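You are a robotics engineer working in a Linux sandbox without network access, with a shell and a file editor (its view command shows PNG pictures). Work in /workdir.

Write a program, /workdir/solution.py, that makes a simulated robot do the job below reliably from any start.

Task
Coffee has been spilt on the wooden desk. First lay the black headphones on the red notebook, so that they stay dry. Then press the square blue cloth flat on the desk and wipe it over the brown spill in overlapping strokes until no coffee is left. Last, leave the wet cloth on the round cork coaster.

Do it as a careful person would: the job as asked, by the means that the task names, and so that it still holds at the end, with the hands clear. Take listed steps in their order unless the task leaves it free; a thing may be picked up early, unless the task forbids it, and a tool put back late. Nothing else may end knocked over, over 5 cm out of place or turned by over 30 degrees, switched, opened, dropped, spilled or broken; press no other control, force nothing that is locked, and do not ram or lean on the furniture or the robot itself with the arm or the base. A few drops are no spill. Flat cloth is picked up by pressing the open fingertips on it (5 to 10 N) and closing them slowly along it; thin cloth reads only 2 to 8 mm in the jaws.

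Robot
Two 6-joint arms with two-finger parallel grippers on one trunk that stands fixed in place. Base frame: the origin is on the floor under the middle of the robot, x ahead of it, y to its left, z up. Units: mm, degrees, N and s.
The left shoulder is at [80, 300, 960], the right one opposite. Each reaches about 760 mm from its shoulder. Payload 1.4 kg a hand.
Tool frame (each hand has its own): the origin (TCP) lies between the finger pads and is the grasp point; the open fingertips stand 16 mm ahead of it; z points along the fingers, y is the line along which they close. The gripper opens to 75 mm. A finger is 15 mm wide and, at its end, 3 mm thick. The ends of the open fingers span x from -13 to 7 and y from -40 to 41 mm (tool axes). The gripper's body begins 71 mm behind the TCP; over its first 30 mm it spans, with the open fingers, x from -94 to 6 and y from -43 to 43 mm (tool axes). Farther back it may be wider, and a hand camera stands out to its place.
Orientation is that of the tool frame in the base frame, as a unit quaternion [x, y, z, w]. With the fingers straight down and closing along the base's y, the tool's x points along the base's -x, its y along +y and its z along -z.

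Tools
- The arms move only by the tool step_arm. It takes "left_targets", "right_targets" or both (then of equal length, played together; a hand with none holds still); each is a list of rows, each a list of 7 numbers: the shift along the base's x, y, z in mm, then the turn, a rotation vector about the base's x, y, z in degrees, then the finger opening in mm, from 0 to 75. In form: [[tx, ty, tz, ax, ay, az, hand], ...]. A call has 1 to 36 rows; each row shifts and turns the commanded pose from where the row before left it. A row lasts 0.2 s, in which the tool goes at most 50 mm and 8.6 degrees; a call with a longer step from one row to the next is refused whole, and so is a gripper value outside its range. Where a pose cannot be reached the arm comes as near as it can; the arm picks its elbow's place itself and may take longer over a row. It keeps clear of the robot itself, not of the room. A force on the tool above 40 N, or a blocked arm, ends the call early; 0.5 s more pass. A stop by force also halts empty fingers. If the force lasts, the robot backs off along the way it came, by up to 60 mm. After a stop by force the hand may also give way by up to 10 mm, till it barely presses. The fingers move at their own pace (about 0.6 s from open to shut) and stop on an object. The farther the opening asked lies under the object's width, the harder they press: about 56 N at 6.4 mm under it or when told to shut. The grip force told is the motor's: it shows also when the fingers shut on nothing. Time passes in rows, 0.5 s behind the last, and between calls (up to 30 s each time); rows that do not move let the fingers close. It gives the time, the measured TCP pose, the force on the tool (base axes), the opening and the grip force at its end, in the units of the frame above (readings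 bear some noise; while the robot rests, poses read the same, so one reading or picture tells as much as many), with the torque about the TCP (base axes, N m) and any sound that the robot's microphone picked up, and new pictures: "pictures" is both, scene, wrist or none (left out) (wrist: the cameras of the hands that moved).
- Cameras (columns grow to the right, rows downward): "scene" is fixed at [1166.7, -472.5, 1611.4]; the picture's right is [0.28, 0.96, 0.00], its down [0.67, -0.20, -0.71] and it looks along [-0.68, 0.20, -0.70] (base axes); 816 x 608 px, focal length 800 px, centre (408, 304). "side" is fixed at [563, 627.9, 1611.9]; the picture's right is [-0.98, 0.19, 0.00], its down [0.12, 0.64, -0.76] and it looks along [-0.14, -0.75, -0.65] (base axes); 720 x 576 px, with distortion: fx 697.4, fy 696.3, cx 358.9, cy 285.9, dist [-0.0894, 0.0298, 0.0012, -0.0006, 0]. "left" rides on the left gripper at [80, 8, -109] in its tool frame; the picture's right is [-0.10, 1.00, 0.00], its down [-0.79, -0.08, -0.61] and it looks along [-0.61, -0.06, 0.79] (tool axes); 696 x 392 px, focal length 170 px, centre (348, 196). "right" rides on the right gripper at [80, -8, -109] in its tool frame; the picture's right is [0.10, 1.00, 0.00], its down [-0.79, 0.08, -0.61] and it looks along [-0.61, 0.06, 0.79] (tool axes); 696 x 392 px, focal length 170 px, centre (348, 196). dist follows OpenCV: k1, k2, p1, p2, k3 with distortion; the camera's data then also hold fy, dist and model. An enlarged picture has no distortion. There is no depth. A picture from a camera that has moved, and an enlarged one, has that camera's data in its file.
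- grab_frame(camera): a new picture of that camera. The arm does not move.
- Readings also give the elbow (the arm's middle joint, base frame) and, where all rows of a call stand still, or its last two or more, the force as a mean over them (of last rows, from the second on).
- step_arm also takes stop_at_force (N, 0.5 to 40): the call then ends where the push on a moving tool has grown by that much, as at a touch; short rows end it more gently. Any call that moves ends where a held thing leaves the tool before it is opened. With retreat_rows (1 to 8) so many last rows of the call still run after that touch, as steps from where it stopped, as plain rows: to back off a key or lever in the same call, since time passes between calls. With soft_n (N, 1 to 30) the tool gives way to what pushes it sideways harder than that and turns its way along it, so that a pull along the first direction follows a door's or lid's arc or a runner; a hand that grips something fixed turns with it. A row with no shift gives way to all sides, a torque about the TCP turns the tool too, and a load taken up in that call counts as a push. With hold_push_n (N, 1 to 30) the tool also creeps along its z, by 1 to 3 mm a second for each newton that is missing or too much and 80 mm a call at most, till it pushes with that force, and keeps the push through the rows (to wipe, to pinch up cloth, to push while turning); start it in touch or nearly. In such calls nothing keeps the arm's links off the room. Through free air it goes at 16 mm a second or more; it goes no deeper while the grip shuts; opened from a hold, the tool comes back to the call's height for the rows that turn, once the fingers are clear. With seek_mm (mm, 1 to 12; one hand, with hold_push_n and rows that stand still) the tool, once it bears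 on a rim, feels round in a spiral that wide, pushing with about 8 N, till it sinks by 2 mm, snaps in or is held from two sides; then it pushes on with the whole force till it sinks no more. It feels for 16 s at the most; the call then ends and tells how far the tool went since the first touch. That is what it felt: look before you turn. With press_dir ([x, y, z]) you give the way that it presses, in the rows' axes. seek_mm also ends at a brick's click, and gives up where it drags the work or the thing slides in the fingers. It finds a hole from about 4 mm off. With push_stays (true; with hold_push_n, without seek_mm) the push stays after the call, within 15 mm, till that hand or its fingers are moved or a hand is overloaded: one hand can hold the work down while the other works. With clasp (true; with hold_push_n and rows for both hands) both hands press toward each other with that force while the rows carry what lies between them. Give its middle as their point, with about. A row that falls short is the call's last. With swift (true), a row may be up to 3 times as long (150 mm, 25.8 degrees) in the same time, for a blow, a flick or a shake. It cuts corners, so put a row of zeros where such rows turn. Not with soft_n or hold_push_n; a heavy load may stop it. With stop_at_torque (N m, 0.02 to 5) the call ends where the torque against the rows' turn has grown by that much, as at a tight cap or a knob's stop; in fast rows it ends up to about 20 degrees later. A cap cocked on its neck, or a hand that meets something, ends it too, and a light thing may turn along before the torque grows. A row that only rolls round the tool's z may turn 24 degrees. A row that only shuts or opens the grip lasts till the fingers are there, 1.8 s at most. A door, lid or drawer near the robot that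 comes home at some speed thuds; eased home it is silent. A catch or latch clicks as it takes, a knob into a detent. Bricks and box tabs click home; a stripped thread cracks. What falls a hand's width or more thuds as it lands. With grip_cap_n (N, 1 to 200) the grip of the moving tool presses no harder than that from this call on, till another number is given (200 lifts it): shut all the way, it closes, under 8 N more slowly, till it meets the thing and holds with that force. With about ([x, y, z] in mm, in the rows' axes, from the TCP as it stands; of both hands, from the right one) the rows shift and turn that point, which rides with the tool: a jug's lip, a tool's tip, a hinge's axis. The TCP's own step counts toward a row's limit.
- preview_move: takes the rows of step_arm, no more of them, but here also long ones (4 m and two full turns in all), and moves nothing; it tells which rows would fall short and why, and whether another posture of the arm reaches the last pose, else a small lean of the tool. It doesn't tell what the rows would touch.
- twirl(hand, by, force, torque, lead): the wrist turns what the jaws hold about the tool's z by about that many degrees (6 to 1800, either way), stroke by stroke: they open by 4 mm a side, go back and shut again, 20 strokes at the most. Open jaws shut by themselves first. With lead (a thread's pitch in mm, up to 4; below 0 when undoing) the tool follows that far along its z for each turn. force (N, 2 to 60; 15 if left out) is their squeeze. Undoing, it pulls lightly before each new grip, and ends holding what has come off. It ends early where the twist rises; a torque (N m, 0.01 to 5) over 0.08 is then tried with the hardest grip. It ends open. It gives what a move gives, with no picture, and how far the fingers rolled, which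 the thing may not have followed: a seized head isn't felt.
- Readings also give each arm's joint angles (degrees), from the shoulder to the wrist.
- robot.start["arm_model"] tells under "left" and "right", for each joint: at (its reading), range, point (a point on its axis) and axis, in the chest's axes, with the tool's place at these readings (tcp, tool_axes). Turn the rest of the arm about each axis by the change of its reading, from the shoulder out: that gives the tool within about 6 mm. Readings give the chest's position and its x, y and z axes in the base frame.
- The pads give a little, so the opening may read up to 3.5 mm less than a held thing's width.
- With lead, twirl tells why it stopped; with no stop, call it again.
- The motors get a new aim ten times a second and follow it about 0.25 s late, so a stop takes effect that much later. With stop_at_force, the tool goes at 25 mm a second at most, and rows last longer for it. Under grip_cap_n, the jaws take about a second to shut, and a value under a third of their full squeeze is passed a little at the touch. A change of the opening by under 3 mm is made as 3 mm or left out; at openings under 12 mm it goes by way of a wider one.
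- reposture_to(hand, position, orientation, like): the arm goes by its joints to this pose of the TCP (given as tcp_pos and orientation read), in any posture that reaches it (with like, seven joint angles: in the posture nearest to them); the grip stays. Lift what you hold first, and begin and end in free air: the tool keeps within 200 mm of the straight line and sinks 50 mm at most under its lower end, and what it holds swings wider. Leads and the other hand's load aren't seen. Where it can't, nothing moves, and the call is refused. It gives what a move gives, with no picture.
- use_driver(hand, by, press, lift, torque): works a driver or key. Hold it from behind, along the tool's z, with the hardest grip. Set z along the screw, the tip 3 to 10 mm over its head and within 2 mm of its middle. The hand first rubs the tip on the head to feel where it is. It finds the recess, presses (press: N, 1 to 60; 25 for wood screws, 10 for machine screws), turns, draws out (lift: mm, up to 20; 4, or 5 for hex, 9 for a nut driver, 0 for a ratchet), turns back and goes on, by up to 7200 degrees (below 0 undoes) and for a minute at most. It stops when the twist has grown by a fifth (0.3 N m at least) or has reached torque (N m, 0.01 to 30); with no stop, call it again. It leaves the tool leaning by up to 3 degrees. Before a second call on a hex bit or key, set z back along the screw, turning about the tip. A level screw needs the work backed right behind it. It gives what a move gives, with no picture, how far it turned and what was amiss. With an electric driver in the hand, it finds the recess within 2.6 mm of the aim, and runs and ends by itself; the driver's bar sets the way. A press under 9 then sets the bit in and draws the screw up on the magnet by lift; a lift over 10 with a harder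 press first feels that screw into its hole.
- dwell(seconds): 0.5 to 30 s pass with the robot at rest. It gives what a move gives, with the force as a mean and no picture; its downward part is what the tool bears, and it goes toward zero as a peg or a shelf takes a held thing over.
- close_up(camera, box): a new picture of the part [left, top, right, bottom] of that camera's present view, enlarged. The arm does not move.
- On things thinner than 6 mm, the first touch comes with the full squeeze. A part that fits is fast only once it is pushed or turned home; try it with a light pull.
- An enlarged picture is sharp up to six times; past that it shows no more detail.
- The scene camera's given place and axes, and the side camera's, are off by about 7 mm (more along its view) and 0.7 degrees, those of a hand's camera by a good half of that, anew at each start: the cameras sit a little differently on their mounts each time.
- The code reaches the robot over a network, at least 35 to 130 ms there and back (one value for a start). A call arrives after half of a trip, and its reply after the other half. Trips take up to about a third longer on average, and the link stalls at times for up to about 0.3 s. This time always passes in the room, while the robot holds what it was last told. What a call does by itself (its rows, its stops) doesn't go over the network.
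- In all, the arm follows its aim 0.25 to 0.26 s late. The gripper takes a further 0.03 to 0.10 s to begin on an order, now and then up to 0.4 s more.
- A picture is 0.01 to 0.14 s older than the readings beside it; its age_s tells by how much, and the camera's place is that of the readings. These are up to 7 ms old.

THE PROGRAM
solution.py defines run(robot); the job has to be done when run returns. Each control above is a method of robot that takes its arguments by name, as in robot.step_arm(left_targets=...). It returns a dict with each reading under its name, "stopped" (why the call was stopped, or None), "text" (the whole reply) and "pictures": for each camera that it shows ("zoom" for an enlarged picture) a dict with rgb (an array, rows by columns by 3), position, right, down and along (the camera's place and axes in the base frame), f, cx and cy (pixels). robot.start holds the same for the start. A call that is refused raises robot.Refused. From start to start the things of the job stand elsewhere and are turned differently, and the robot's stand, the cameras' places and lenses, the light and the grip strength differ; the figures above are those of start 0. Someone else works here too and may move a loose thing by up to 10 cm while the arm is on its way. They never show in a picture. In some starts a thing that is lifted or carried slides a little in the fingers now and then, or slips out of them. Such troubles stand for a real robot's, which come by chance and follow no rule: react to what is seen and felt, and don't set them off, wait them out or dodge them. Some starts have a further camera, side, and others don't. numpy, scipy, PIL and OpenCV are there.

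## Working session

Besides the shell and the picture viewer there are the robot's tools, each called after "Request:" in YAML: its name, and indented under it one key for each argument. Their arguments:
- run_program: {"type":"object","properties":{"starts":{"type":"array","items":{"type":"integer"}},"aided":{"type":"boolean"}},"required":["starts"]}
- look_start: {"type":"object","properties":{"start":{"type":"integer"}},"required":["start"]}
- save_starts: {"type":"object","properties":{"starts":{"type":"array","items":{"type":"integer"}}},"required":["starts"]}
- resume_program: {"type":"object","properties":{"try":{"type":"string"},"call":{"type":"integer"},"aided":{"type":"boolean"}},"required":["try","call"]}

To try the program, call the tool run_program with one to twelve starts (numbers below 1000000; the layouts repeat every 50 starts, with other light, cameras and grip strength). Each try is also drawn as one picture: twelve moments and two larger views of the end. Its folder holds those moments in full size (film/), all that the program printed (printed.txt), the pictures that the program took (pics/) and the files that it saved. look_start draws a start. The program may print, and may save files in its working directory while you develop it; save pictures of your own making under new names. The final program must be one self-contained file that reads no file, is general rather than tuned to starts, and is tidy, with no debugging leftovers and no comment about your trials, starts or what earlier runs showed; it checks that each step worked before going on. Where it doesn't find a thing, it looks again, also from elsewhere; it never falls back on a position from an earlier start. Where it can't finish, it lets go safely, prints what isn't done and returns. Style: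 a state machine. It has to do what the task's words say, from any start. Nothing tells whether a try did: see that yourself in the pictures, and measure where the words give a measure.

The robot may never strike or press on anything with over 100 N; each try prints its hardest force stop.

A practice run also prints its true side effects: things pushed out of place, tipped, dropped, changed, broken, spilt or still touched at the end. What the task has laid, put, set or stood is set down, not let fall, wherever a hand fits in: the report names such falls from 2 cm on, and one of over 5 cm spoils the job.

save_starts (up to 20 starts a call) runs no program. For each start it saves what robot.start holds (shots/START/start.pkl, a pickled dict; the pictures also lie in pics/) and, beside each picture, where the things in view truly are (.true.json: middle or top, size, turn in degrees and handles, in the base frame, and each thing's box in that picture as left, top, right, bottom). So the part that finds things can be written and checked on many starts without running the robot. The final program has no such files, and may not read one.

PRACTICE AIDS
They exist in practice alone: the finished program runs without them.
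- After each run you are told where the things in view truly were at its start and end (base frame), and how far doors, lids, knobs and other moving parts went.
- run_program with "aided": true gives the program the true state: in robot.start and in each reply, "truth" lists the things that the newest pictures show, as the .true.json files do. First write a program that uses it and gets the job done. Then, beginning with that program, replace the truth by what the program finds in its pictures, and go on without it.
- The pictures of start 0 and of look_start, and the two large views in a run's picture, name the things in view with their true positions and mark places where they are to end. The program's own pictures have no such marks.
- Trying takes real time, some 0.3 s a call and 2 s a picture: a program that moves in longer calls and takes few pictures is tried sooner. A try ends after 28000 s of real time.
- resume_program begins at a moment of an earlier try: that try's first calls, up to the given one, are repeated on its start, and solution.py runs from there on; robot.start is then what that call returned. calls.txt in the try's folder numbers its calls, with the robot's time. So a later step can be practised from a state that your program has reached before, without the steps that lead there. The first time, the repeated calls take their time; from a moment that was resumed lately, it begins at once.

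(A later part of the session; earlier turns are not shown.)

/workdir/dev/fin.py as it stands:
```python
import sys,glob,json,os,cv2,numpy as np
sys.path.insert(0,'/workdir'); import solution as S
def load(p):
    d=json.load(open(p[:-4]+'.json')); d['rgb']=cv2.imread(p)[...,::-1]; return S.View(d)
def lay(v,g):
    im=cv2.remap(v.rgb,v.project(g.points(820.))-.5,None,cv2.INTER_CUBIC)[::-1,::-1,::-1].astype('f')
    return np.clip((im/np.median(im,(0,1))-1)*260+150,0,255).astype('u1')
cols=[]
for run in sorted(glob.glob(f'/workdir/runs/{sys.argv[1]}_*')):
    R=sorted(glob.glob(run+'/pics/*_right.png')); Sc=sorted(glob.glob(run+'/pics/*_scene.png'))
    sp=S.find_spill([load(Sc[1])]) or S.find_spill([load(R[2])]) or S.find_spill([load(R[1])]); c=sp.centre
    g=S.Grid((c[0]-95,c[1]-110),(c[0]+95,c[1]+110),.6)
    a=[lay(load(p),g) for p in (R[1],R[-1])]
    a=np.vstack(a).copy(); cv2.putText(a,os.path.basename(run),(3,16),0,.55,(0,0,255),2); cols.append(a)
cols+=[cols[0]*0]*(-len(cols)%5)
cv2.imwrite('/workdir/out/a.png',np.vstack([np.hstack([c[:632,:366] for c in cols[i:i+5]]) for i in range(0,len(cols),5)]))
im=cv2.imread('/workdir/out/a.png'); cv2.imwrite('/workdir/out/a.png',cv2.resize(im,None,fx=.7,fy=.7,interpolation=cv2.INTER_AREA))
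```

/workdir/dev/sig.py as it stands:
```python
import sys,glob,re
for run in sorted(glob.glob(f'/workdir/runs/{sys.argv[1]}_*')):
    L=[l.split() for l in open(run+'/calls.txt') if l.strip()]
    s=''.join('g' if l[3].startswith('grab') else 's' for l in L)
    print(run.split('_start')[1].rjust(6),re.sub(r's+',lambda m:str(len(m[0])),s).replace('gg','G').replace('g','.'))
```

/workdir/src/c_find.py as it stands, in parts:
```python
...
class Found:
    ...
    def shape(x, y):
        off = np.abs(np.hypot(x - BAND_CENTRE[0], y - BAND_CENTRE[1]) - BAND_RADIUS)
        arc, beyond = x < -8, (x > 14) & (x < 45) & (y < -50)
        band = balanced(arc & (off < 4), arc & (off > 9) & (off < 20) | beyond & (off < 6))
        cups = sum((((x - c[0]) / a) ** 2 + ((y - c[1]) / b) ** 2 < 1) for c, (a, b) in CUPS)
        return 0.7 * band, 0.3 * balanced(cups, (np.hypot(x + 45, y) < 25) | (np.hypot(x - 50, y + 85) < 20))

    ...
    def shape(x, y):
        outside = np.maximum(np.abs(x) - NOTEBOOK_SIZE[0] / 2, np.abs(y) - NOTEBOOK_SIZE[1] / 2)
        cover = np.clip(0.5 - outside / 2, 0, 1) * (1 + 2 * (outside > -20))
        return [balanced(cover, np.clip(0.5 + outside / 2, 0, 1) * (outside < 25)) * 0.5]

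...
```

Request:
run_program:
  starts: [11008,11116,11218,11319,11420,11521,11622,11725,11826,11927,12028,12130]

```text
start 11008: the program ran to its end; ended at 165 s after 87 calls; force stops 0; side effects: none; picture: runs/036_start11008/film.png
truly, at the start (base frame, mm): headphones middle [671.0, -495.0, 862.0], turned -90.0 degrees; notebook middle [609.0, -229.0, 826.0], turned 76.0 degrees; cleaning cloth middle [373.0, 48.0, 821.0], its own corners [[263.0, 148.0, 821.0], [276.0, -59.0, 821.0], [475.0, -48.0, 821.0], [462.0, 158.0, 822.0]], 100% lying open; coaster middle [284.0, -519.0, 823.0], turned -146.0 degrees; usb stick middle [535.0, 165.0, 824.0], turned -78.0 degrees; usb stick middle [531.0, 120.0, 824.0], turned -90.0 degrees; spare windscreen middle [655.0, 210.0, 868.0], turned -90.0 degrees; memory card middle [535.0, 50.0, 825.0], turned -96.0 degrees; pen middle [605.0, 100.0, 825.0], turned -83.0 degrees; memory card middle [535.0, 10.0, 825.0], turned -89.0 degrees; card tray middle [535.0, 10.0, 825.0], turned -90.0 degrees; rechargeable cell middle [675.0, 142.0, 831.0], turned -90.0 degrees; memory card middle [535.0, -30.0, 825.0], turned -82.0 degrees
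truly, at the end (base frame, mm): headphones middle [607.0, -212.0, 875.0], turned -111.0 degrees; notebook middle [609.0, -229.0, 826.0], turned 76.0 degrees; cleaning cloth middle [289.0, -515.0, 840.0], its own corners [[345.0, -555.0, 822.0], [301.0, -438.0, 821.0], [272.0, -489.0, 828.0], [326.0, -591.0, 821.0]], 28% lying open; coaster middle [284.0, -519.0, 823.0], turned -146.0 degrees
truly, parts that move: ctrl key slides from 0 (shut) to 2 (open) mm: -0 at the start, -0 to -0 on the way, -0 at the end; microphone turns from 0 (shut) to 25 (open) degrees: 0 at the start, 0 to 0 on the way, 0 at the end; fn key slides from 0 (shut) to 2 (open) mm: -0 at the start, -0 to -0 on the way, -0 at the end; shift key slides from 0 (shut) to 2 (open) mm: -0 at the start, -0 to -0 on the way, -0 at the end; caps key slides from 0 (shut) to 2 (open) mm: -0 at the start, -0 to -0 on the way, -0 at the end; alt key slides from 0 (shut) to 2 (open) mm: -0 at the start, -0 to -0 on the way, -0 at the end; tab key slides from 0 (shut) to 2 (open) mm: -0 at the start, -0 to -0 on the way, -0 at the end; tick key slides from 0 (shut) to 2 (open) mm: -0 at the start, -0 to -0 on the way, -0 at the end
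The job is done.

start 11116: the program ran to its end; ended at 159 s after 88 calls; force stops 0; side effects: none; picture: runs/036_start11116/film.png
truly, at the start (base frame, mm): headphones middle [671.0, -395.0, 862.0], turned -90.0 degrees; notebook middle [602.0, -104.0, 826.0], turned -88.0 degrees; cleaning cloth middle [373.0, 148.0, 821.0], its own corners [[263.0, 248.0, 821.0], [276.0, 41.0, 821.0], [475.0, 51.0, 821.0], [462.0, 258.0, 822.0]], 100% lying open; coaster middle [430.0, -410.0, 823.0], turned 129.0 degrees; usb stick middle [536.0, 265.0, 824.0], turned -78.0 degrees; usb stick middle [531.0, 220.0, 824.0], turned -90.0 degrees; memory card middle [535.0, 150.0, 825.0], turned -96.0 degrees; memory card middle [535.0, 110.0, 825.0], turned -89.0 degrees; card tray middle [535.0, 110.0, 825.0], turned -90.0 degrees; pen middle [605.0, 200.0, 825.0], turned -83.0 degrees; memory card middle [535.0, 70.0, 825.0], turned -82.0 degrees; spare windscreen middle [655.0, 310.0, 868.0], turned -90.0 degrees; microphone middle [468.0, -736.0, 1200.0], turned to 0.0 degrees (shut 0.0, open 25.0); foam windscreen middle [432.0, -735.0, 1249.0], turned -162.0 degrees; rechargeable cell middle [675.0, 242.0, 831.0], turned -90.0 degrees; rechargeable cell middle [675.0, 212.0, 831.0], turned -90.0 degrees
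truly, at the end (base frame, mm): headphones middle [592.0, -103.0, 875.0], turned -105.0 degrees; notebook middle [602.0, -104.0, 826.0], turned -88.0 degrees; cleaning cloth middle [430.0, -422.0, 840.0], its own corners [[486.0, -377.0, 821.0], [340.0, -449.0, 821.0], [407.0, -450.0, 827.0], [420.0, -472.0, 826.0]], 28% lying open; coaster middle [430.0, -410.0, 823.0], turned 129.0 degrees; microphone middle [468.0, -736.0, 1200.0], turned to 0.0 degrees (shut 0.0, open 25.0); foam windscreen middle [432.0, -735.0, 1249.0], turned -162.0 degrees
truly, parts that move: microphone turns from 0 (shut) to 25 (open) degrees: 0 at the start, 0 to 0 on the way, 0 at the end; ctrl key slides from 0 (shut) to 2 (open) mm: -0 at the start, -0 to -0 on the way, -0 at the end; shift key slides from 0 (shut) to 2 (open) mm: -0 at the start, -0 to -0 on the way, -0 at the end; space key slides from 0 (shut) to 2 (open) mm: -0 at the start, -0 to -0 on the way, -0 at the end; microphone yoke turns from 0 (shut) to 35 (open) degrees: 0 at the start, 0 to 0 on the way, 0 at the end; alt key slides from 0 (shut) to 2 (open) mm: -0 at the start, -0 to -0 on the way, -0 at the end; caps key slides from 0 (shut) to 2 (open) mm: -0 at the start, -0 to -0 on the way, -0 at the end; letter z key slides from 0 (shut) to 2 (open) mm: -0 at the start, -0 to -0 on the way, -0 at the end
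The job is done.

start 11218: the program ran to its end; ended at 173 s after 92 calls; force stops 0; side effects: none; picture: runs/036_start11218/film.png
truly, at the start (base frame, mm): headphones middle [721.0, -395.0, 862.0], turned -90.0 degrees; notebook middle [664.0, -105.0, 826.0], turned 40.0 degrees; cleaning cloth middle [423.0, 148.0, 821.0], its own corners [[313.0, 248.0, 821.0], [326.0, 41.0, 821.0], [525.0, 51.0, 821.0], [512.0, 258.0, 822.0]], 100% lying open; coaster middle [356.0, -341.0, 823.0], turned -122.0 degrees; usb stick middle [586.0, 265.0, 824.0], turned -78.0 degrees; usb stick middle [581.0, 220.0, 824.0], turned -90.0 degrees; memory card middle [585.0, 150.0, 825.0], turned -96.0 degrees; memory card middle [585.0, 110.0, 825.0], turned -89.0 degrees; card tray middle [585.0, 110.0, 825.0], turned -90.0 degrees; memory card middle [585.0, 70.0, 825.0], turned -82.0 degrees; pen middle [655.0, 200.0, 825.0], turned -83.0 degrees; spare windscreen middle [705.0, 310.0, 868.0], turned -90.0 degrees
truly, at the end (base frame, mm): headphones middle [656.0, -104.0, 875.0], turned -57.0 degrees; notebook middle [664.0, -105.0, 826.0], turned 40.0 degrees; cleaning cloth middle [356.0, -344.0, 838.0], its own corners [[413.0, -353.0, 822.0], [369.0, -272.0, 821.0], [336.0, -383.0, 827.0], [396.0, -389.0, 824.0]], 30% lying open; coaster middle [356.0, -341.0, 823.0], turned -122.0 degrees
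truly, parts that move: microphone turns from 0 (shut) to 25 (open) degrees: 0 at the start, 0 to 0 on the way, 0 at the end; ctrl key slides from 0 (shut) to 2 (open) mm: -0 at the start, -0 to -0 on the way, -0 at the end; fn key slides from 0 (shut) to 2 (open) mm: -0 at the start, -0 to -0 on the way, -0 at the end; shift key slides from 0 (shut) to 2 (open) mm: -0 at the start, -0 to -0 on the way, -0 at the end; alt key slides from 0 (shut) to 2 (open) mm: -0 at the start, -0 to -0 on the way, -0 at the end; letter z key slides from 0 (shut) to 2 (open) mm: -0 at the start, -0 to -0 on the way, -0 at the end; caps key slides from 0 (shut) to 2 (open) mm: -0 at the start, -0 to -0 on the way, -0 at the end; letter x key slides from 0 (shut) to 2 (open) mm: -0 at the start, -0 to -0 on the way, -0 at the end
The job is done.

start 11319: the program ran to its end; ended at 163 s after 87 calls; force stops 0; side effects: none; picture: runs/036_start11319/film.png
truly, at the start (base frame, mm): headphones middle [671.0, -395.0, 862.0], turned -90.0 degrees; notebook middle [646.0, -154.0, 826.0], turned 172.0 degrees; cleaning cloth middle [373.0, 148.0, 821.0], its own corners [[263.0, 248.0, 821.0], [276.0, 41.0, 821.0], [475.0, 51.0, 821.0], [462.0, 258.0, 822.0]], 100% lying open; coaster middle [298.0, -474.0, 823.0], turned -15.0 degrees; usb stick middle [536.0, 265.0, 824.0], turned -78.0 degrees; usb stick middle [531.0, 220.0, 824.0], turned -90.0 degrees; memory card middle [535.0, 150.0, 825.0], turned -96.0 degrees; memory card middle [535.0, 110.0, 825.0], turned -89.0 degrees; card tray middle [535.0, 110.0, 825.0], turned -90.0 degrees; pen middle [605.0, 200.0, 825.0], turned -83.0 degrees; memory card middle [535.0, 70.0, 825.0], turned -82.0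 degrees; spare windscreen middle [655.0, 310.0, 868.0], turned -90.0 degrees; microphone middle [468.0, -736.0, 1200.0], turned to 0.0 degrees (shut 0.0, open 25.0); foam windscreen middle [432.0, -735.0, 1249.0], turned -162.0 degrees; rechargeable cell middle [675.0, 242.0, 831.0], turned -90.0 degrees; rechargeable cell middle [675.0, 212.0, 831.0], turned -90.0 degrees
truly, at the end (base frame, mm): headphones middle [634.0, -149.0, 875.0], turned -85.0 degrees; notebook middle [646.0, -154.0, 826.0], turned 172.0 degrees; cleaning cloth middle [284.0, -466.0, 838.0], its own corners [[369.0, -507.0, 821.0], [252.0, -397.0, 821.0], [259.0, -448.0, 827.0], [292.0, -496.0, 830.0]], 22% lying open; coaster middle [298.0, -474.0, 823.0], turned -15.0 degrees
truly, parts that move: microphone turns from 0 (shut) to 25 (open) degrees: 0 at the start, 0 to 0 on the way, 0 at the end; ctrl key slides from 0 (shut) to 2 (open) mm: -0 at the start, -0 to -0 on the way, -0 at the end; fn key slides from 0 (shut) to 2 (open) mm: -0 at the start, -0 to -0 on the way, -0 at the end; shift key slides from 0 (shut) to 2 (open) mm: -0 at the start, -0 to -0 on the way, -0 at the end; alt key slides from 0 (shut) to 2 (open) mm: -0 at the start, -0 to -0 on the way, -0 at the end; caps key slides from 0 (shut) to 2 (open) mm: -0 at the start, -0 to -0 on the way, -0 at the end; letter z key slides from 0 (shut) to 2 (open) mm: -0 at the start, -0 to -0 on the way, -0 at the end; letter a key slides from 0 (shut) to 2 (open) mm: -0 at the start, -0 to -0 on the way, -0 at the end
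The job is done.

start 11420: the program ran to its end; ended at 178 s after 93 calls; force stops 0; side effects: none; picture: runs/036_start11420/film.png
truly, at the start (base frame, mm): headphones middle [721.0, -395.0, 862.0], turned -90.0 degrees; notebook middle [689.0, -145.0, 826.0], turned 119.0 degrees; cleaning cloth middle [423.0, 148.0, 821.0], its own corners [[313.0, 248.0, 821.0], [326.0, 41.0, 821.0], [525.0, 51.0, 821.0], [512.0, 258.0, 822.0]], 100% lying open; coaster middle [325.0, -442.0, 823.0], turned 74.0 degrees; memory card middle [585.0, 70.0, 825.0], turned -82.0 degrees; memory card middle [585.0, 110.0, 825.0], turned -89.0 degrees; card tray middle [585.0, 110.0, 825.0], turned -90.0 degrees; memory card middle [585.0, 150.0, 825.0], turned -96.0 degrees; usb stick middle [581.0, 220.0, 824.0], turned -90.0 degrees; usb stick middle [586.0, 265.0, 824.0], turned -78.0 degrees
truly, at the end (base frame, mm): headphones middle [680.0, -140.0, 875.0], turned -78.0 degrees; notebook middle [689.0, -145.0, 826.0], turned 119.0 degrees; cleaning cloth middle [318.0, -448.0, 835.0], its own corners [[370.0, -472.0, 827.0], [275.0, -397.0, 793.0], [268.0, -442.0, 812.0], [341.0, -492.0, 822.0]], 29% lying open; coaster middle [325.0, -442.0, 823.0], turned 74.0 degrees
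truly, parts that move: microphone turns from 0 (shut) to 25 (open) degrees: 0 at the start, 0 to 0 on the way, 0 at the end; ctrl key slides from 0 (shut) to 2 (open) mm: -0 at the start, -0 to -0 on the way, -0 at the end; fn key slides from 0 (shut) to 2 (open) mm: -0 at the start, -0 to -0 on the way, -0 at the end; shift key slides from 0 (shut) to 2 (open) mm: -0 at the start, -0 to -0 on the way, -0 at the end; alt key slides from 0 (shut) to 2 (open) mm: -0 at the start, -0 to -0 on the way, -0 at the end; caps key slides from 0 (shut) to 2 (open) mm: -0 at the start, -0 to -0 on the way, -0 at the end; letter z key slides from 0 (shut) to 2 (open) mm: -0 at the start, -0 to -0 on the way, -0 at the end; letter x key slides from 0 (shut) to 2 (open) mm: -0 at the start, -0 to -0 on the way, -0 at the end
The job is done.

start 11521: the program ran to its end; ended at 183 s after 91 calls; force stops 0; side effects: none; picture: runs/036_start11521/film.png
truly, at the start (base frame, mm): headphones middle [721.0, -445.0, 862.0], turned -90.0 degrees; notebook middle [714.0, -150.0, 826.0], turned -94.0 degrees; cleaning cloth middle [423.0, 98.0, 821.0], its own corners [[313.0, 198.0, 821.0], [326.0, -9.0, 821.0], [525.0, 1.0, 821.0], [512.0, 208.0, 822.0]], 100% lying open; coaster middle [380.0, -588.0, 823.0], turned -138.0 degrees; usb stick middle [586.0, 215.0, 824.0], turned -78.0 degrees; usb stick middle [581.0, 170.0, 824.0], turned -90.0 degrees; memory card middle [585.0, 100.0, 825.0], turned -96.0 degrees; memory card middle [585.0, 60.0, 825.0], turned -89.0 degrees; card tray middle [585.0, 60.0, 825.0], turned -90.0 degrees; pen middle [655.0, 150.0, 825.0], turned -83.0 degrees; spare windscreen middle [705.0, 260.0, 868.0], turned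 -90.0 degrees; memory card middle [585.0, 20.0, 825.0], turned -82.0 degrees
truly, at the end (base frame, mm): headphones middle [722.0, -151.0, 875.0], turned -115.0 degrees; notebook middle [714.0, -150.0, 826.0], turned -94.0 degrees; cleaning cloth middle [379.0, -580.0, 837.0], its own corners [[469.0, -548.0, 822.0], [351.0, -494.0, 821.0], [362.0, -590.0, 827.0], [374.0, -652.0, 824.0]], 30% lying open; coaster middle [380.0, -588.0, 823.0], turned -138.0 degrees
truly, parts that move: microphone turns from 0 (shut) to 25 (open) degrees: 0 at the start, 0 to 0 on the way, 0 at the end; ctrl key slides from 0 (shut) to 2 (open) mm: -0 at the start, -0 to -0 on the way, -0 at the end; fn key slides from 0 (shut) to 2 (open) mm: -0 at the start, -0 to -0 on the way, -0 at the end; shift key slides from 0 (shut) to 2 (open) mm: -0 at the start, -0 to -0 on the way, -0 at the end; alt key slides from 0 (shut) to 2 (open) mm: -0 at the start, -0 to -0 on the way, -0 at the end; caps key slides from 0 (shut) to 2 (open) mm: -0 at the start, -0 to -0 on the way, -0 at the end; tab key slides from 0 (shut) to 2 (open) mm: -0 at the start, -0 to -0 on the way, -0 at the end; tick key slides from 0 (shut) to 2 (open) mm: -0 at the start, -0 to -0 on the way, -0 at the end
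The job is done.

start 11622: the program ran to its end; ended at 177 s after 90 calls; force stops 0; side effects: none; picture: runs/036_start11622/film.png
truly, at the start (base frame, mm): headphones middle [671.0, -495.0, 862.0], turned -90.0 degrees; notebook middle [640.0, -232.0, 826.0], turned 46.0 degrees; cleaning cloth middle [373.0, 48.0, 821.0], its own corners [[263.0, 148.0, 821.0], [276.0, -59.0, 821.0], [475.0, -48.0, 821.0], [462.0, 158.0, 822.0]], 100% lying open; coaster middle [390.0, -629.0, 823.0], turned -99.0 degrees; usb stick middle [535.0, 165.0, 824.0], turned -78.0 degrees; usb stick middle [531.0, 120.0, 824.0], turned -90.0 degrees; memory card middle [535.0, 50.0, 825.0], turned -96.0 degrees; spare windscreen middle [655.0, 210.0, 868.0], turned -90.0 degrees; pen middle [605.0, 100.0, 825.0], turned -83.0 degrees; memory card middle [535.0, 10.0, 825.0], turned -89.0 degrees; card tray middle [535.0, 10.0, 825.0], turned -90.0 degrees; rechargeable cell middle [675.0, 142.0, 831.0], turned -90.0 degrees; memory card middle [535.0, -30.0, 825.0], turned -82.0 degrees
truly, at the end (base frame, mm): headphones middle [647.0, -217.0, 875.0], turned -111.0 degrees; notebook middle [640.0, -232.0, 826.0], turned 46.0 degrees; cleaning cloth middle [396.0, -617.0, 838.0], its own corners [[435.0, -628.0, 829.0], [339.0, -584.0, 821.0], [360.0, -615.0, 827.0], [452.0, -630.0, 822.0]], 30% lying open; coaster middle [390.0, -629.0, 823.0], turned -99.0 degrees
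truly, parts that move: microphone turns from 0 (shut) to 25 (open) degrees: 0 at the start, 0 to 0 on the way, 0 at the end; ctrl key slides from 0 (shut) to 2 (open) mm: -0 at the start, -0 to -0 on the way, -0 at the end; fn key slides from 0 (shut) to 2 (open) mm: -0 at the start, -0 to -0 on the way, -0 at the end; shift key slides from 0 (shut) to 2 (open) mm: -0 at the start, -0 to -0 on the way, -0 at the end; caps key slides from 0 (shut) to 2 (open) mm: -0 at the start, -0 to -0 on the way, -0 at the end; alt key slides from 0 (shut) to 2 (open) mm: -0 at the start, -0 to -0 on the way, -0 at the end; letter z key slides from 0 (shut) to 2 (open) mm: -0 at the start, -0 to -0 on the way, -0 at the end; tab key slides from 0 (shut) to 2 (open) mm: -0 at the start, -0 to -0 on the way, -0 at the end
The job is done.

start 11725: the program ran to its end; ended at 174 s after 90 calls; force stops 0; side effects: none; picture: runs/036_start11725/film.png
truly, at the start (base frame, mm): headphones middle [721.0, -395.0, 862.0], turned -90.0 degrees; notebook middle [676.0, -89.0, 826.0], turned -70.0 degrees; cleaning cloth middle [423.0, 148.0, 821.0], its own corners [[313.0, 248.0, 821.0], [326.0, 41.0, 821.0], [525.0, 51.0, 821.0], [512.0, 258.0, 822.0]], 100% lying open; coaster middle [392.0, -323.0, 823.0], turned 61.0 degrees; memory card middle [585.0, 70.0, 825.0], turned -82.0 degrees; memory card middle [585.0, 110.0, 825.0], turned -89.0 degrees; card tray middle [585.0, 110.0, 825.0], turned -90.0 degrees; memory card middle [585.0, 150.0, 825.0], turned -96.0 degrees; usb stick middle [581.0, 220.0, 824.0], turned -90.0 degrees; usb stick middle [586.0, 265.0, 824.0], turned -78.0 degrees
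truly, at the end (base frame, mm): headphones middle [668.0, -84.0, 881.0], turned -44.0 degrees; notebook middle [676.0, -89.0, 826.0], turned -70.0 degrees; cleaning cloth middle [372.0, -320.0, 839.0], its own corners [[438.0, -297.0, 822.0], [329.0, -293.0, 822.0], [332.0, -335.0, 824.0], [354.0, -284.0, 828.0]], 22% lying open; coaster middle [387.0, -323.0, 823.0], turned 62.0 degrees; microphone middle [518.0, -736.0, 1200.0], turned to 0.0 degrees (shut 0.0, open 25.0); foam windscreen middle [482.0, -735.0, 1249.0], turned -162.0 degrees
truly, parts that move: microphone turns from 0 (shut) to 25 (open) degrees: 0 at the start, 0 to 0 on the way, 0 at the end; ctrl key slides from 0 (shut) to 2 (open) mm: -0 at the start, -0 to -0 on the way, -0 at the end; fn key slides from 0 (shut) to 2 (open) mm: -0 at the start, -0 to -0 on the way, -0 at the end; shift key slides from 0 (shut) to 2 (open) mm: -0 at the start, -0 to -0 on the way, -0 at the end; alt key slides from 0 (shut) to 2 (open) mm: -0 at the start, -0 to -0 on the way, -0 at the end; caps key slides from 0 (shut) to 2 (open) mm: -0 at the start, -0 to -0 on the way, -0 at the end; letter z key slides from 0 (shut) to 2 (open) mm: -0 at the start, -0 to -0 on the way, -0 at the end; letter x key slides from 0 (shut) to 2 (open) mm: -0 at the start, -0 to -0 on the way, -0 at the end
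The job is done.

start 11826: the program ran to its end; ended at 171 s after 91 calls; force stops 0; side effects: none; picture: runs/036_start11826/film.png
truly, at the start (base frame, mm): headphones middle [671.0, -495.0, 862.0], turned -90.0 degrees; notebook middle [603.0, -288.0, 826.0], turned 84.0 degrees; cleaning cloth middle [373.0, 48.0, 821.0], its own corners [[263.0, 148.0, 821.0], [276.0, -59.0, 821.0], [475.0, -48.0, 821.0], [462.0, 158.0, 822.0]], 100% lying open; coaster middle [396.0, -593.0, 823.0], turned -163.0 degrees; usb stick middle [535.0, 165.0, 824.0], turned -78.0 degrees; usb stick middle [531.0, 120.0, 824.0], turned -90.0 degrees; spare windscreen middle [655.0, 210.0, 868.0], turned -90.0 degrees; memory card middle [535.0, 50.0, 825.0], turned -96.0 degrees; pen middle [605.0, 100.0, 825.0], turned -83.0 degrees; memory card middle [535.0, 10.0, 825.0], turned -89.0 degrees; card tray middle [535.0, 10.0, 825.0], turned -90.0 degrees; memory card middle [535.0, -30.0, 825.0], turned -82.0 degrees; rechargeable cell middle [675.0, 142.0, 831.0], turned -90.0 degrees
truly, at the end (base frame, mm): headphones middle [602.0, -281.0, 875.0], turned -114.0 degrees; notebook middle [603.0, -288.0, 826.0], turned 84.0 degrees; cleaning cloth middle [406.0, -591.0, 836.0], its own corners [[442.0, -553.0, 824.0], [385.0, -553.0, 830.0], [375.0, -601.0, 833.0], [420.0, -678.0, 823.0]], 34% lying open; coaster middle [395.0, -592.0, 823.0], turned -163.0 degrees
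truly, parts that move: microphone turns from 0 (shut) to 25 (open) degrees: 0 at the start, 0 to 0 on the way, 0 at the end; ctrl key slides from 0 (shut) to 2 (open) mm: -0 at the start, -0 to -0 on the way, -0 at the end; fn key slides from 0 (shut) to 2 (open) mm: -0 at the start, -0 to -0 on the way, -0 at the end; shift key slides from 0 (shut) to 2 (open) mm: -0 at the start, -0 to -0 on the way, -0 at the end; caps key slides from 0 (shut) to 2 (open) mm: -0 at the start, -0 to -0 on the way, -0 at the end; alt key slides from 0 (shut) to 2 (open) mm: -0 at the start, -0 to -0 on the way, -0 at the end; letter z key slides from 0 (shut) to 2 (open) mm: -0 at the start, -0 to -0 on the way, -0 at the end; tab key slides from 0 (shut) to 2 (open) mm: -0 at the start, -0 to -0 on the way, -0 at the end
The job is done.

start 11927: the program ran to its end; ended at 178 s after 91 calls; force stops 0; side effects: none; picture: runs/036_start11927/film.png
truly, at the start (base frame, mm): headphones middle [721.0, -445.0, 862.0], turned -90.0 degrees; notebook middle [666.0, -144.0, 826.0], turned -177.0 degrees; cleaning cloth middle [423.0, 98.0, 821.0], its own corners [[313.0, 198.0, 821.0], [326.0, -9.0, 821.0], [525.0, 2.0, 821.0], [512.0, 208.0, 822.0]], 100% lying open; coaster middle [438.0, -563.0, 823.0], turned -64.0 degrees; usb stick middle [585.0, 215.0, 824.0], turned -78.0 degrees; usb stick middle [581.0, 170.0, 824.0], turned -90.0 degrees; memory card middle [585.0, 100.0, 825.0], turned -96.0 degrees; memory card middle [585.0, 60.0, 825.0], turned -89.0 degrees; card tray middle [585.0, 60.0, 825.0], turned -90.0 degrees; pen middle [655.0, 150.0, 825.0], turned -83.0 degrees; spare windscreen middle [705.0, 260.0, 868.0], turned -90.0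 degrees; memory card middle [585.0, 20.0, 825.0], turned -82.0 degrees
truly, at the end (base frame, mm): headphones middle [669.0, -142.0, 875.0], turned -115.0 degrees; notebook middle [666.0, -144.0, 826.0], turned -177.0 degrees; cleaning cloth middle [448.0, -570.0, 838.0], its own corners [[496.0, -557.0, 827.0], [394.0, -513.0, 821.0], [439.0, -595.0, 827.0], [507.0, -626.0, 822.0]], 30% lying open; coaster middle [438.0, -563.0, 823.0], turned -64.0 degrees
truly, parts that move: microphone turns from 0 (shut) to 25 (open) degrees: 0 at the start, 0 to 0 on the way, 0 at the end; ctrl key slides from 0 (shut) to 2 (open) mm: -0 at the start, -0 to -0 on the way, -0 at the end; fn key slides from 0 (shut) to 2 (open) mm: -0 at the start, -0 to -0 on the way, -0 at the end; shift key slides from 0 (shut) to 2 (open) mm: -0 at the start, -0 to -0 on the way, -0 at the end; alt key slides from 0 (shut) to 2 (open) mm: -0 at the start, -0 to -0 on the way, -0 at the end; caps key slides from 0 (shut) to 2 (open) mm: -0 at the start, -0 to -0 on the way, -0 at the end; tab key slides from 0 (shut) to 2 (open) mm: -0 at the start, -0 to -0 on the way, -0 at the end; letter z key slides from 0 (shut) to 2 (open) mm: -0 at the start, -0 to -0 on the way, -0 at the end
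The job is done.

start 12028: the program ran to its end; ended at 169 s after 94 calls; force stops 0; side effects: none; picture: runs/036_start12028/film.png
truly, at the start (base frame, mm): headphones middle [671.0, -445.0, 862.0], turned -90.0 degrees; notebook middle [600.0, -182.0, 826.0], turned -178.0 degrees; cleaning cloth middle [373.0, 98.0, 821.0], its own corners [[263.0, 198.0, 821.0], [276.0, -9.0, 821.0], [475.0, 1.0, 821.0], [462.0, 208.0, 822.0]], 100% lying open; coaster middle [357.0, -319.0, 823.0], turned -35.0 degrees; usb stick middle [536.0, 215.0, 824.0], turned -78.0 degrees; usb stick middle [531.0, 170.0, 824.0], turned -90.0 degrees; memory card middle [535.0, 100.0, 825.0], turned -96.0 degrees; spare windscreen middle [655.0, 260.0, 868.0], turned -90.0 degrees; memory card middle [535.0, 60.0, 825.0], turned -89.0 degrees; pen middle [605.0, 150.0, 825.0], turned -83.0 degrees; card tray middle [535.0, 60.0, 825.0], turned -90.0 degrees; memory card middle [535.0, 20.0, 825.0], turned -82.0 degrees; rechargeable cell middle [675.0, 192.0, 831.0], turned -90.0 degrees; microphone middle [468.0, -786.0, 1200.0], turned to 0.0 degrees (shut 0.0, open 25.0); foam windscreen middle [432.0, -785.0, 1249.0], turned -162.0 degrees; rechargeable cell middle [675.0, 162.0, 831.0], turned -90.0 degrees
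truly, at the end (base frame, mm): headphones middle [600.0, -178.0, 875.0], turned -121.0 degrees; notebook middle [600.0, -182.0, 826.0], turned -178.0 degrees; cleaning cloth middle [372.0, -314.0, 837.0], its own corners [[444.0, -276.0, 821.0], [299.0, -329.0, 821.0], [370.0, -345.0, 828.0], [437.0, -289.0, 821.0]], 28% lying open; coaster middle [357.0, -319.0, 823.0], turned -35.0 degrees
truly, parts that move: microphone turns from 0 (shut) to 25 (open) degrees: 0 at the start, 0 to 0 on the way, 0 at the end; ctrl key slides from 0 (shut) to 2 (open) mm: -0 at the start, -0 to -0 on the way, -0 at the end; fn key slides from 0 (shut) to 2 (open) mm: -0 at the start, -0 to -0 on the way, -0 at the end; shift key slides from 0 (shut) to 2 (open) mm: -0 at the start, -0 to -0 on the way, -0 at the end; alt key slides from 0 (shut) to 2 (open) mm: -0 at the start, -0 to -0 on the way, -0 at the end; caps key slides from 0 (shut) to 2 (open) mm: -0 at the start, -0 to -0 on the way, -0 at the end; letter z key slides from 0 (shut) to 2 (open) mm: -0 at the start, -0 to -0 on the way, -0 at the end; tab key slides from 0 (shut) to 2 (open) mm: -0 at the start, -0 to -0 on the way, -0 at the end
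The job is done.

start 12130: the program ran to its end; ended at 170 s after 91 calls; force stops 0; side effects: none; picture: runs/036_start12130/film.png
truly, at the start (base frame, mm): headphones middle [621.0, -445.0, 862.0], turned -90.0 degrees; notebook middle [600.0, -168.0, 826.0], turned -172.0 degrees; cleaning cloth middle [323.0, 98.0, 821.0], its own corners [[213.0, 198.0, 821.0], [226.0, -9.0, 821.0], [425.0, 2.0, 821.0], [412.0, 208.0, 822.0]], 100% lying open; coaster middle [363.0, -386.0, 823.0], turned 29.0 degrees; usb stick middle [485.0, 215.0, 824.0], turned -78.0 degrees; usb stick middle [481.0, 170.0, 824.0], turned -90.0 degrees; memory card middle [485.0, 100.0, 825.0], turned -96.0 degrees; spare windscreen middle [605.0, 260.0, 868.0], turned -90.0 degrees; pen middle [555.0, 150.0, 825.0], turned -83.0 degrees; memory card middle [485.0, 60.0, 825.0], turned -89.0 degrees; card tray middle [485.0, 60.0, 825.0], turned -90.0 degrees; rechargeable cell middle [625.0, 192.0, 831.0], turned -90.0 degrees; memory card middle [485.0, 20.0, 825.0], turned -82.0 degrees; rechargeable cell middle [625.0, 162.0, 831.0], turned -90.0 degrees; cell tray middle [625.0, 145.0, 827.0], turned -90.0 degrees; rechargeable cell middle [625.0, 132.0, 831.0], turned -90.0 degrees
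truly, at the end (base frame, mm): headphones middle [599.0, -167.0, 875.0], turned -106.0 degrees; notebook middle [600.0, -168.0, 826.0], turned -172.0 degrees; cleaning cloth middle [362.0, -379.0, 837.0], its own corners [[436.0, -367.0, 821.0], [346.0, -325.0, 821.0], [307.0, -422.0, 821.0], [414.0, -445.0, 821.0]], 31% lying open; coaster middle [363.0, -386.0, 823.0], turned 29.0 degrees; microphone middle [418.0, -786.0, 1200.0], turned to 0.0 degrees (shut 0.0, open 25.0); foam windscreen middle [382.0, -785.0, 1249.0], turned -162.0 degrees; ctrl key middle [554.0, -655.0, 826.0], slid to -0.0 (shut 0.0, open 2.0); fn key middle [554.0, -676.0, 826.0], slid to -0.0 (shut 0.0, open 2.0); alt key middle [554.0, -698.0, 826.0], slid to -0.0 (shut 0.0, open 2.0); shift key middle [573.0, -664.0, 827.0], slid to -0.0 (shut 0.0, open 2.0)
truly, parts that move: microphone turns from 0 (shut) to 25 (open) degrees: 0 at the start, 0 to 0 on the way, 0 at the end; ctrl key slides from 0 (shut) to 2 (open) mm: -0 at the start, -0 to -0 on the way, -0 at the end; fn key slides from 0 (shut) to 2 (open) mm: -0 at the start, -0 to -0 on the way, -0 at the end; shift key slides from 0 (shut) to 2 (open) mm: -0 at the start, -0 to -0 on the way, -0 at the end; caps key slides from 0 (shut) to 2 (open) mm: -0 at the start, -0 to -0 on the way, -0 at the end; alt key slides from 0 (shut) to 2 (open) mm: -0 at the start, -0 to -0 on the way, -0 at the end; letter z key slides from 0 (shut) to 2 (open) mm: -0 at the start, -0 to -0 on the way, -0 at the end; tab key slides from 0 (shut) to 2 (open) mm: -0 at the start, -0 to -0 on the way, -0 at the end
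The job is done.
```

```bash
cd /workdir && python dev/sig.py 036; python dev/fin.py 036; python dev/end.py 036; cat dev/end.py
```

```text
 11008 3.1.1.1.8G8G1G1.4.14G1G1.7G1G8G1G1
 11116 3.1.1.2.7G8G1G1.5.14G1G1.6G1G9G1G1
 11218 3.1.1G2.2.7G9G1G2.4.14G1G1.6G1G8G1G1
 11319 3.1.1.2.7G8G1G2.4.14G1G1.6G1G8G1G1
 11420 3.1.1G2.3.7G9G1G2.4.14G1G1.6G1G8G1G1
 11521 3.1.1G1.1.6G1G8G2G1.4.14G1G1.6G1G8G1G1
 11622 3.1.1G1.1.7G8G2G1.4.14G1G1.6G1G9G1G1
 11725 3.1.1.1.6G9G1G2.4.15G2G1.6G1G8G3G1
 11826 3.1.2.1.7G8G2G1.7.14G1G1.6G1G9G1G1
 11927 3.1.2.1.6G2G9G2G1.4.14G1G1.6G1G8G1G1
 12028 3.1.2.2.8G2G8G2G1.4.14G2G1.6G1G8G1G1
 12130 3.1.2.1.6G11G3G1.5.14G1G1.6G1G8G1G1
import sys,glob,json,os,cv2,numpy as np
sys.path.insert(0,'/workdir'); import solution as S
ims=[]
for run in sorted(glob.glob(f'/workdir/runs/{sys.argv[1]}_*')):
    Sc=sorted(glob.glob(run+'/pics/*_scene.png'))
    im=cv2.imread(sorted(glob.glob(run+'/film/*.png'))[-1]); h,w=im.shape[:2]
    im=cv2.resize(im[int(.2*h):int(.95*h),int(.2*w):int(.8*w)],(380,356),interpolation=cv2.INTER_AREA)
    im=(255*(im/255.)**.75).astype('u1'); cv2.putText(im,os.path.basename(run),(3,16),0,.55,(0,255,255),2); ims.append(im)
ims+=[ims[0]*0]*(-len(ims)%5)
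cv2.imwrite('/workdir/out/b.png',np.vstack([np.hstack(ims[i:i+5]) for i in range(0,len(ims),5)]))
```

View /workdir/out/a.png

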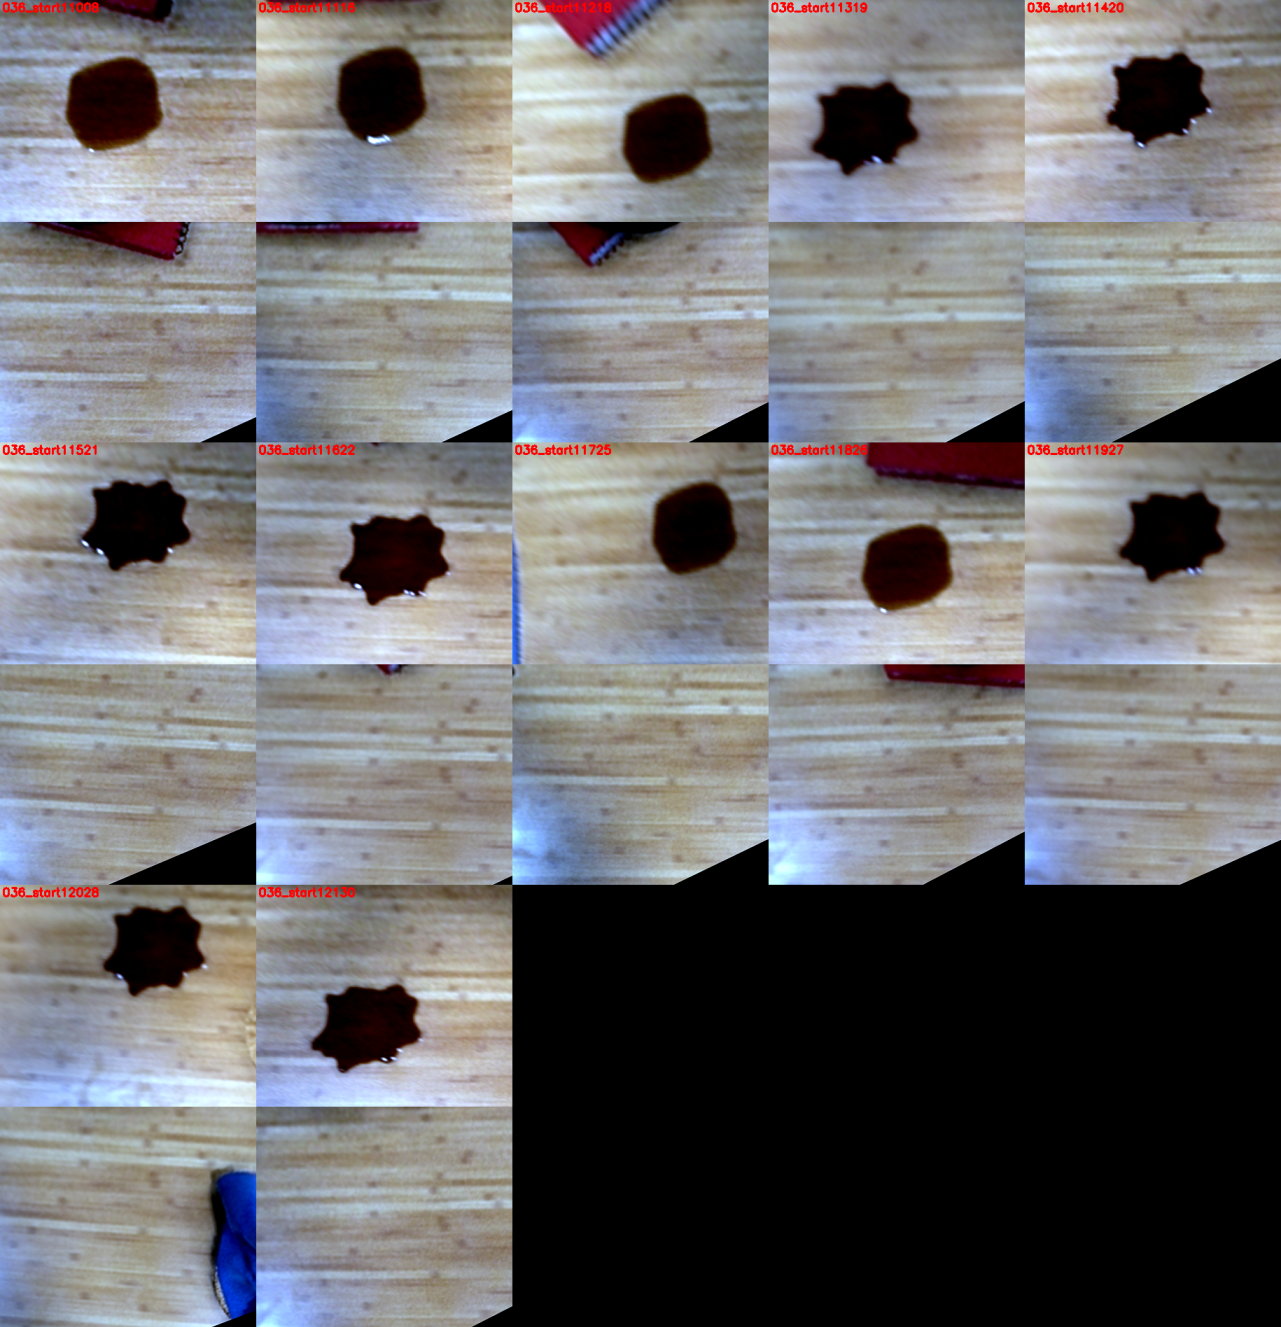

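View /workdir/out/b.png

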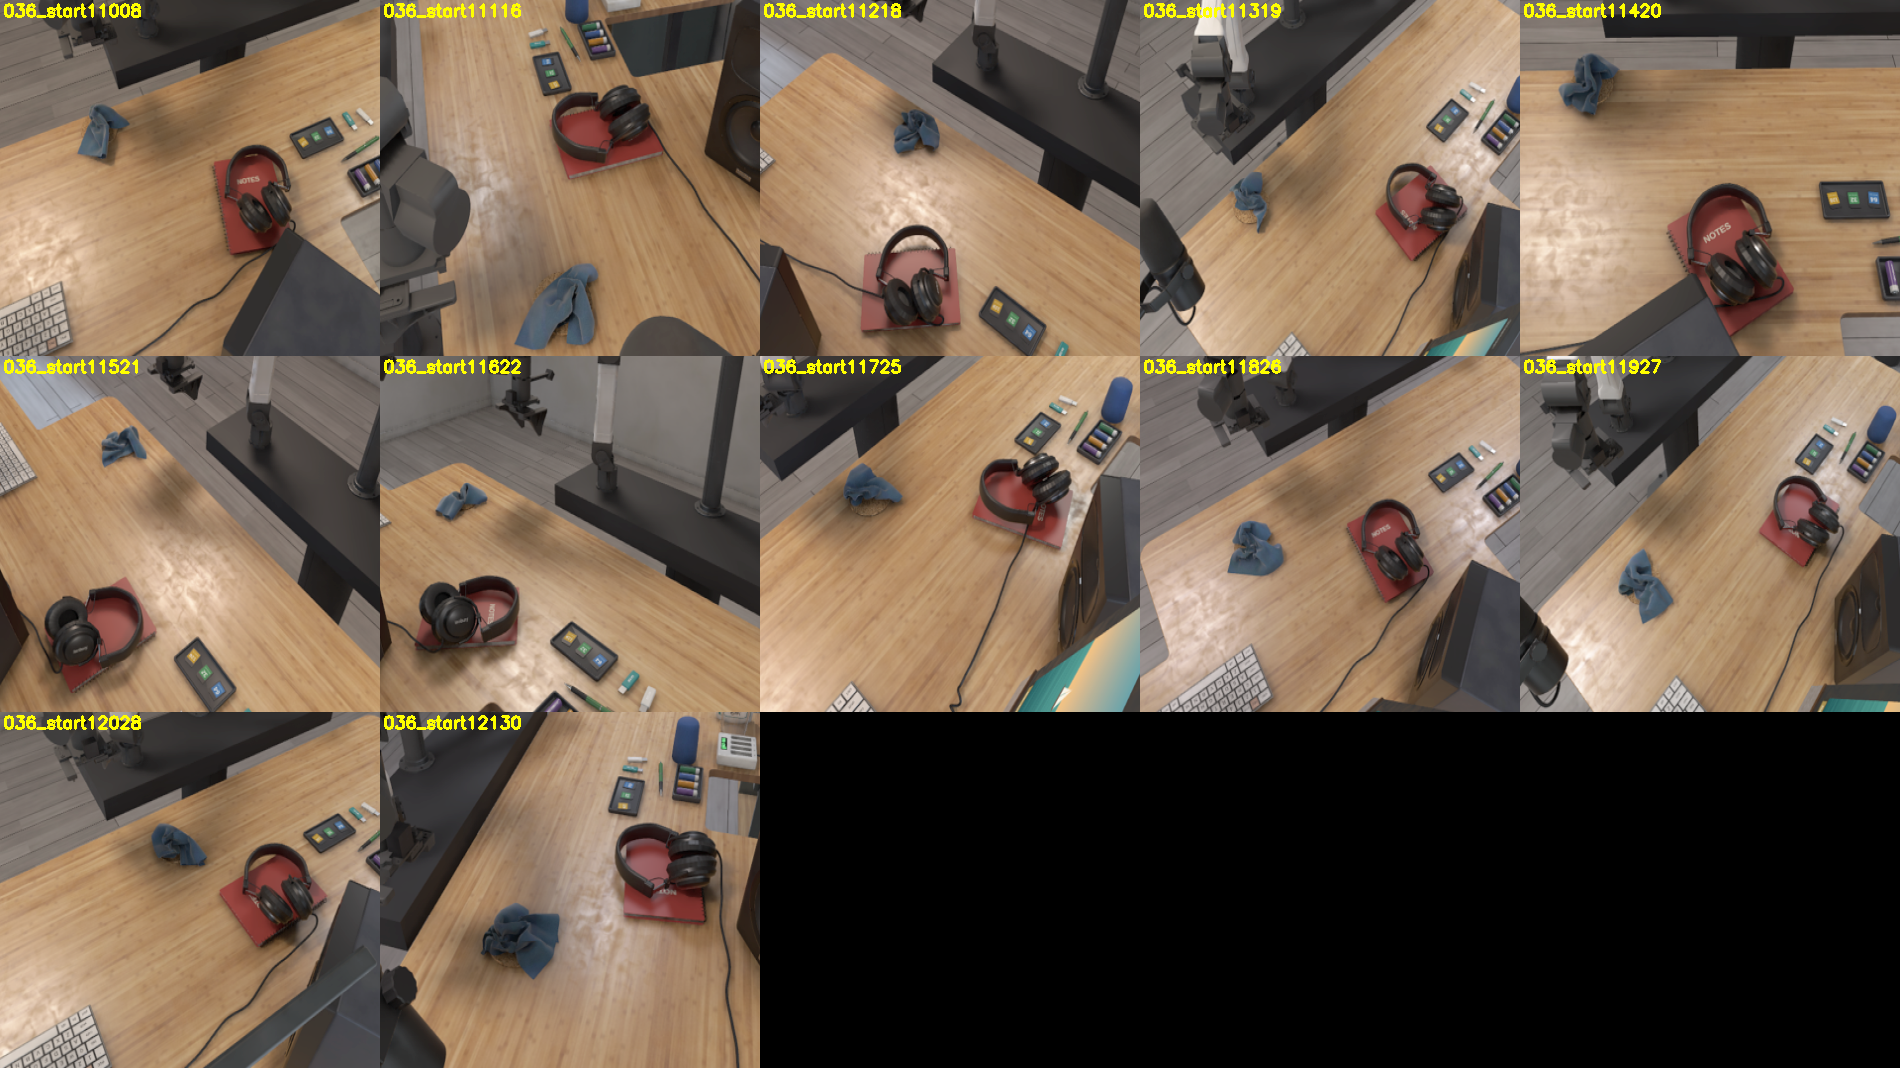

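```bash
cd /workdir && ls runs/036_start11725/pics | grep png | tr '\n' ' '; python - <<'EOF'
import cv2,numpy as np,glob
d='runs/036_start11725/'
R=sorted(glob.glob(d+'pics/*_right.png'))
ims=[cv2.resize(cv2.imread(p),(800,450)) for p in (R[4],R[5],R[-1])]
im=cv2.imread(sorted(glob.glob(d+'film/*.png'))[-1]); h,w=im.shape[:2]
ims.append(cv2.resize(im[int(.33*h):int(.65*h),int(.42*w):int(.84*w)],(800,450),interpolation=cv2.INTER_CUBIC))
cv2.imwrite('out/a.png',(255*(np.vstack([np.hstack(ims[:2]),np.hstack(ims[2:])])/255.)**.65).astype('u1'))
EOF
```

```text
000_left.png 000_right.png 000_scene.png 000_side.png 005_scene.png 007_right.png 010_right.png 012_right.png 022_right.png 023_scene.png 035_right.png 036_scene.png 038_right.png 039_scene.png 042_right.png 049_right.png 072_right.png 073_scene.png 076_right.png 077_scene.png 079_right.png 088_right.png 089_scene.png 091_right.png 092_scene.png 103_right.png 104_scene.png 108_right.png 109_scene.png 
```

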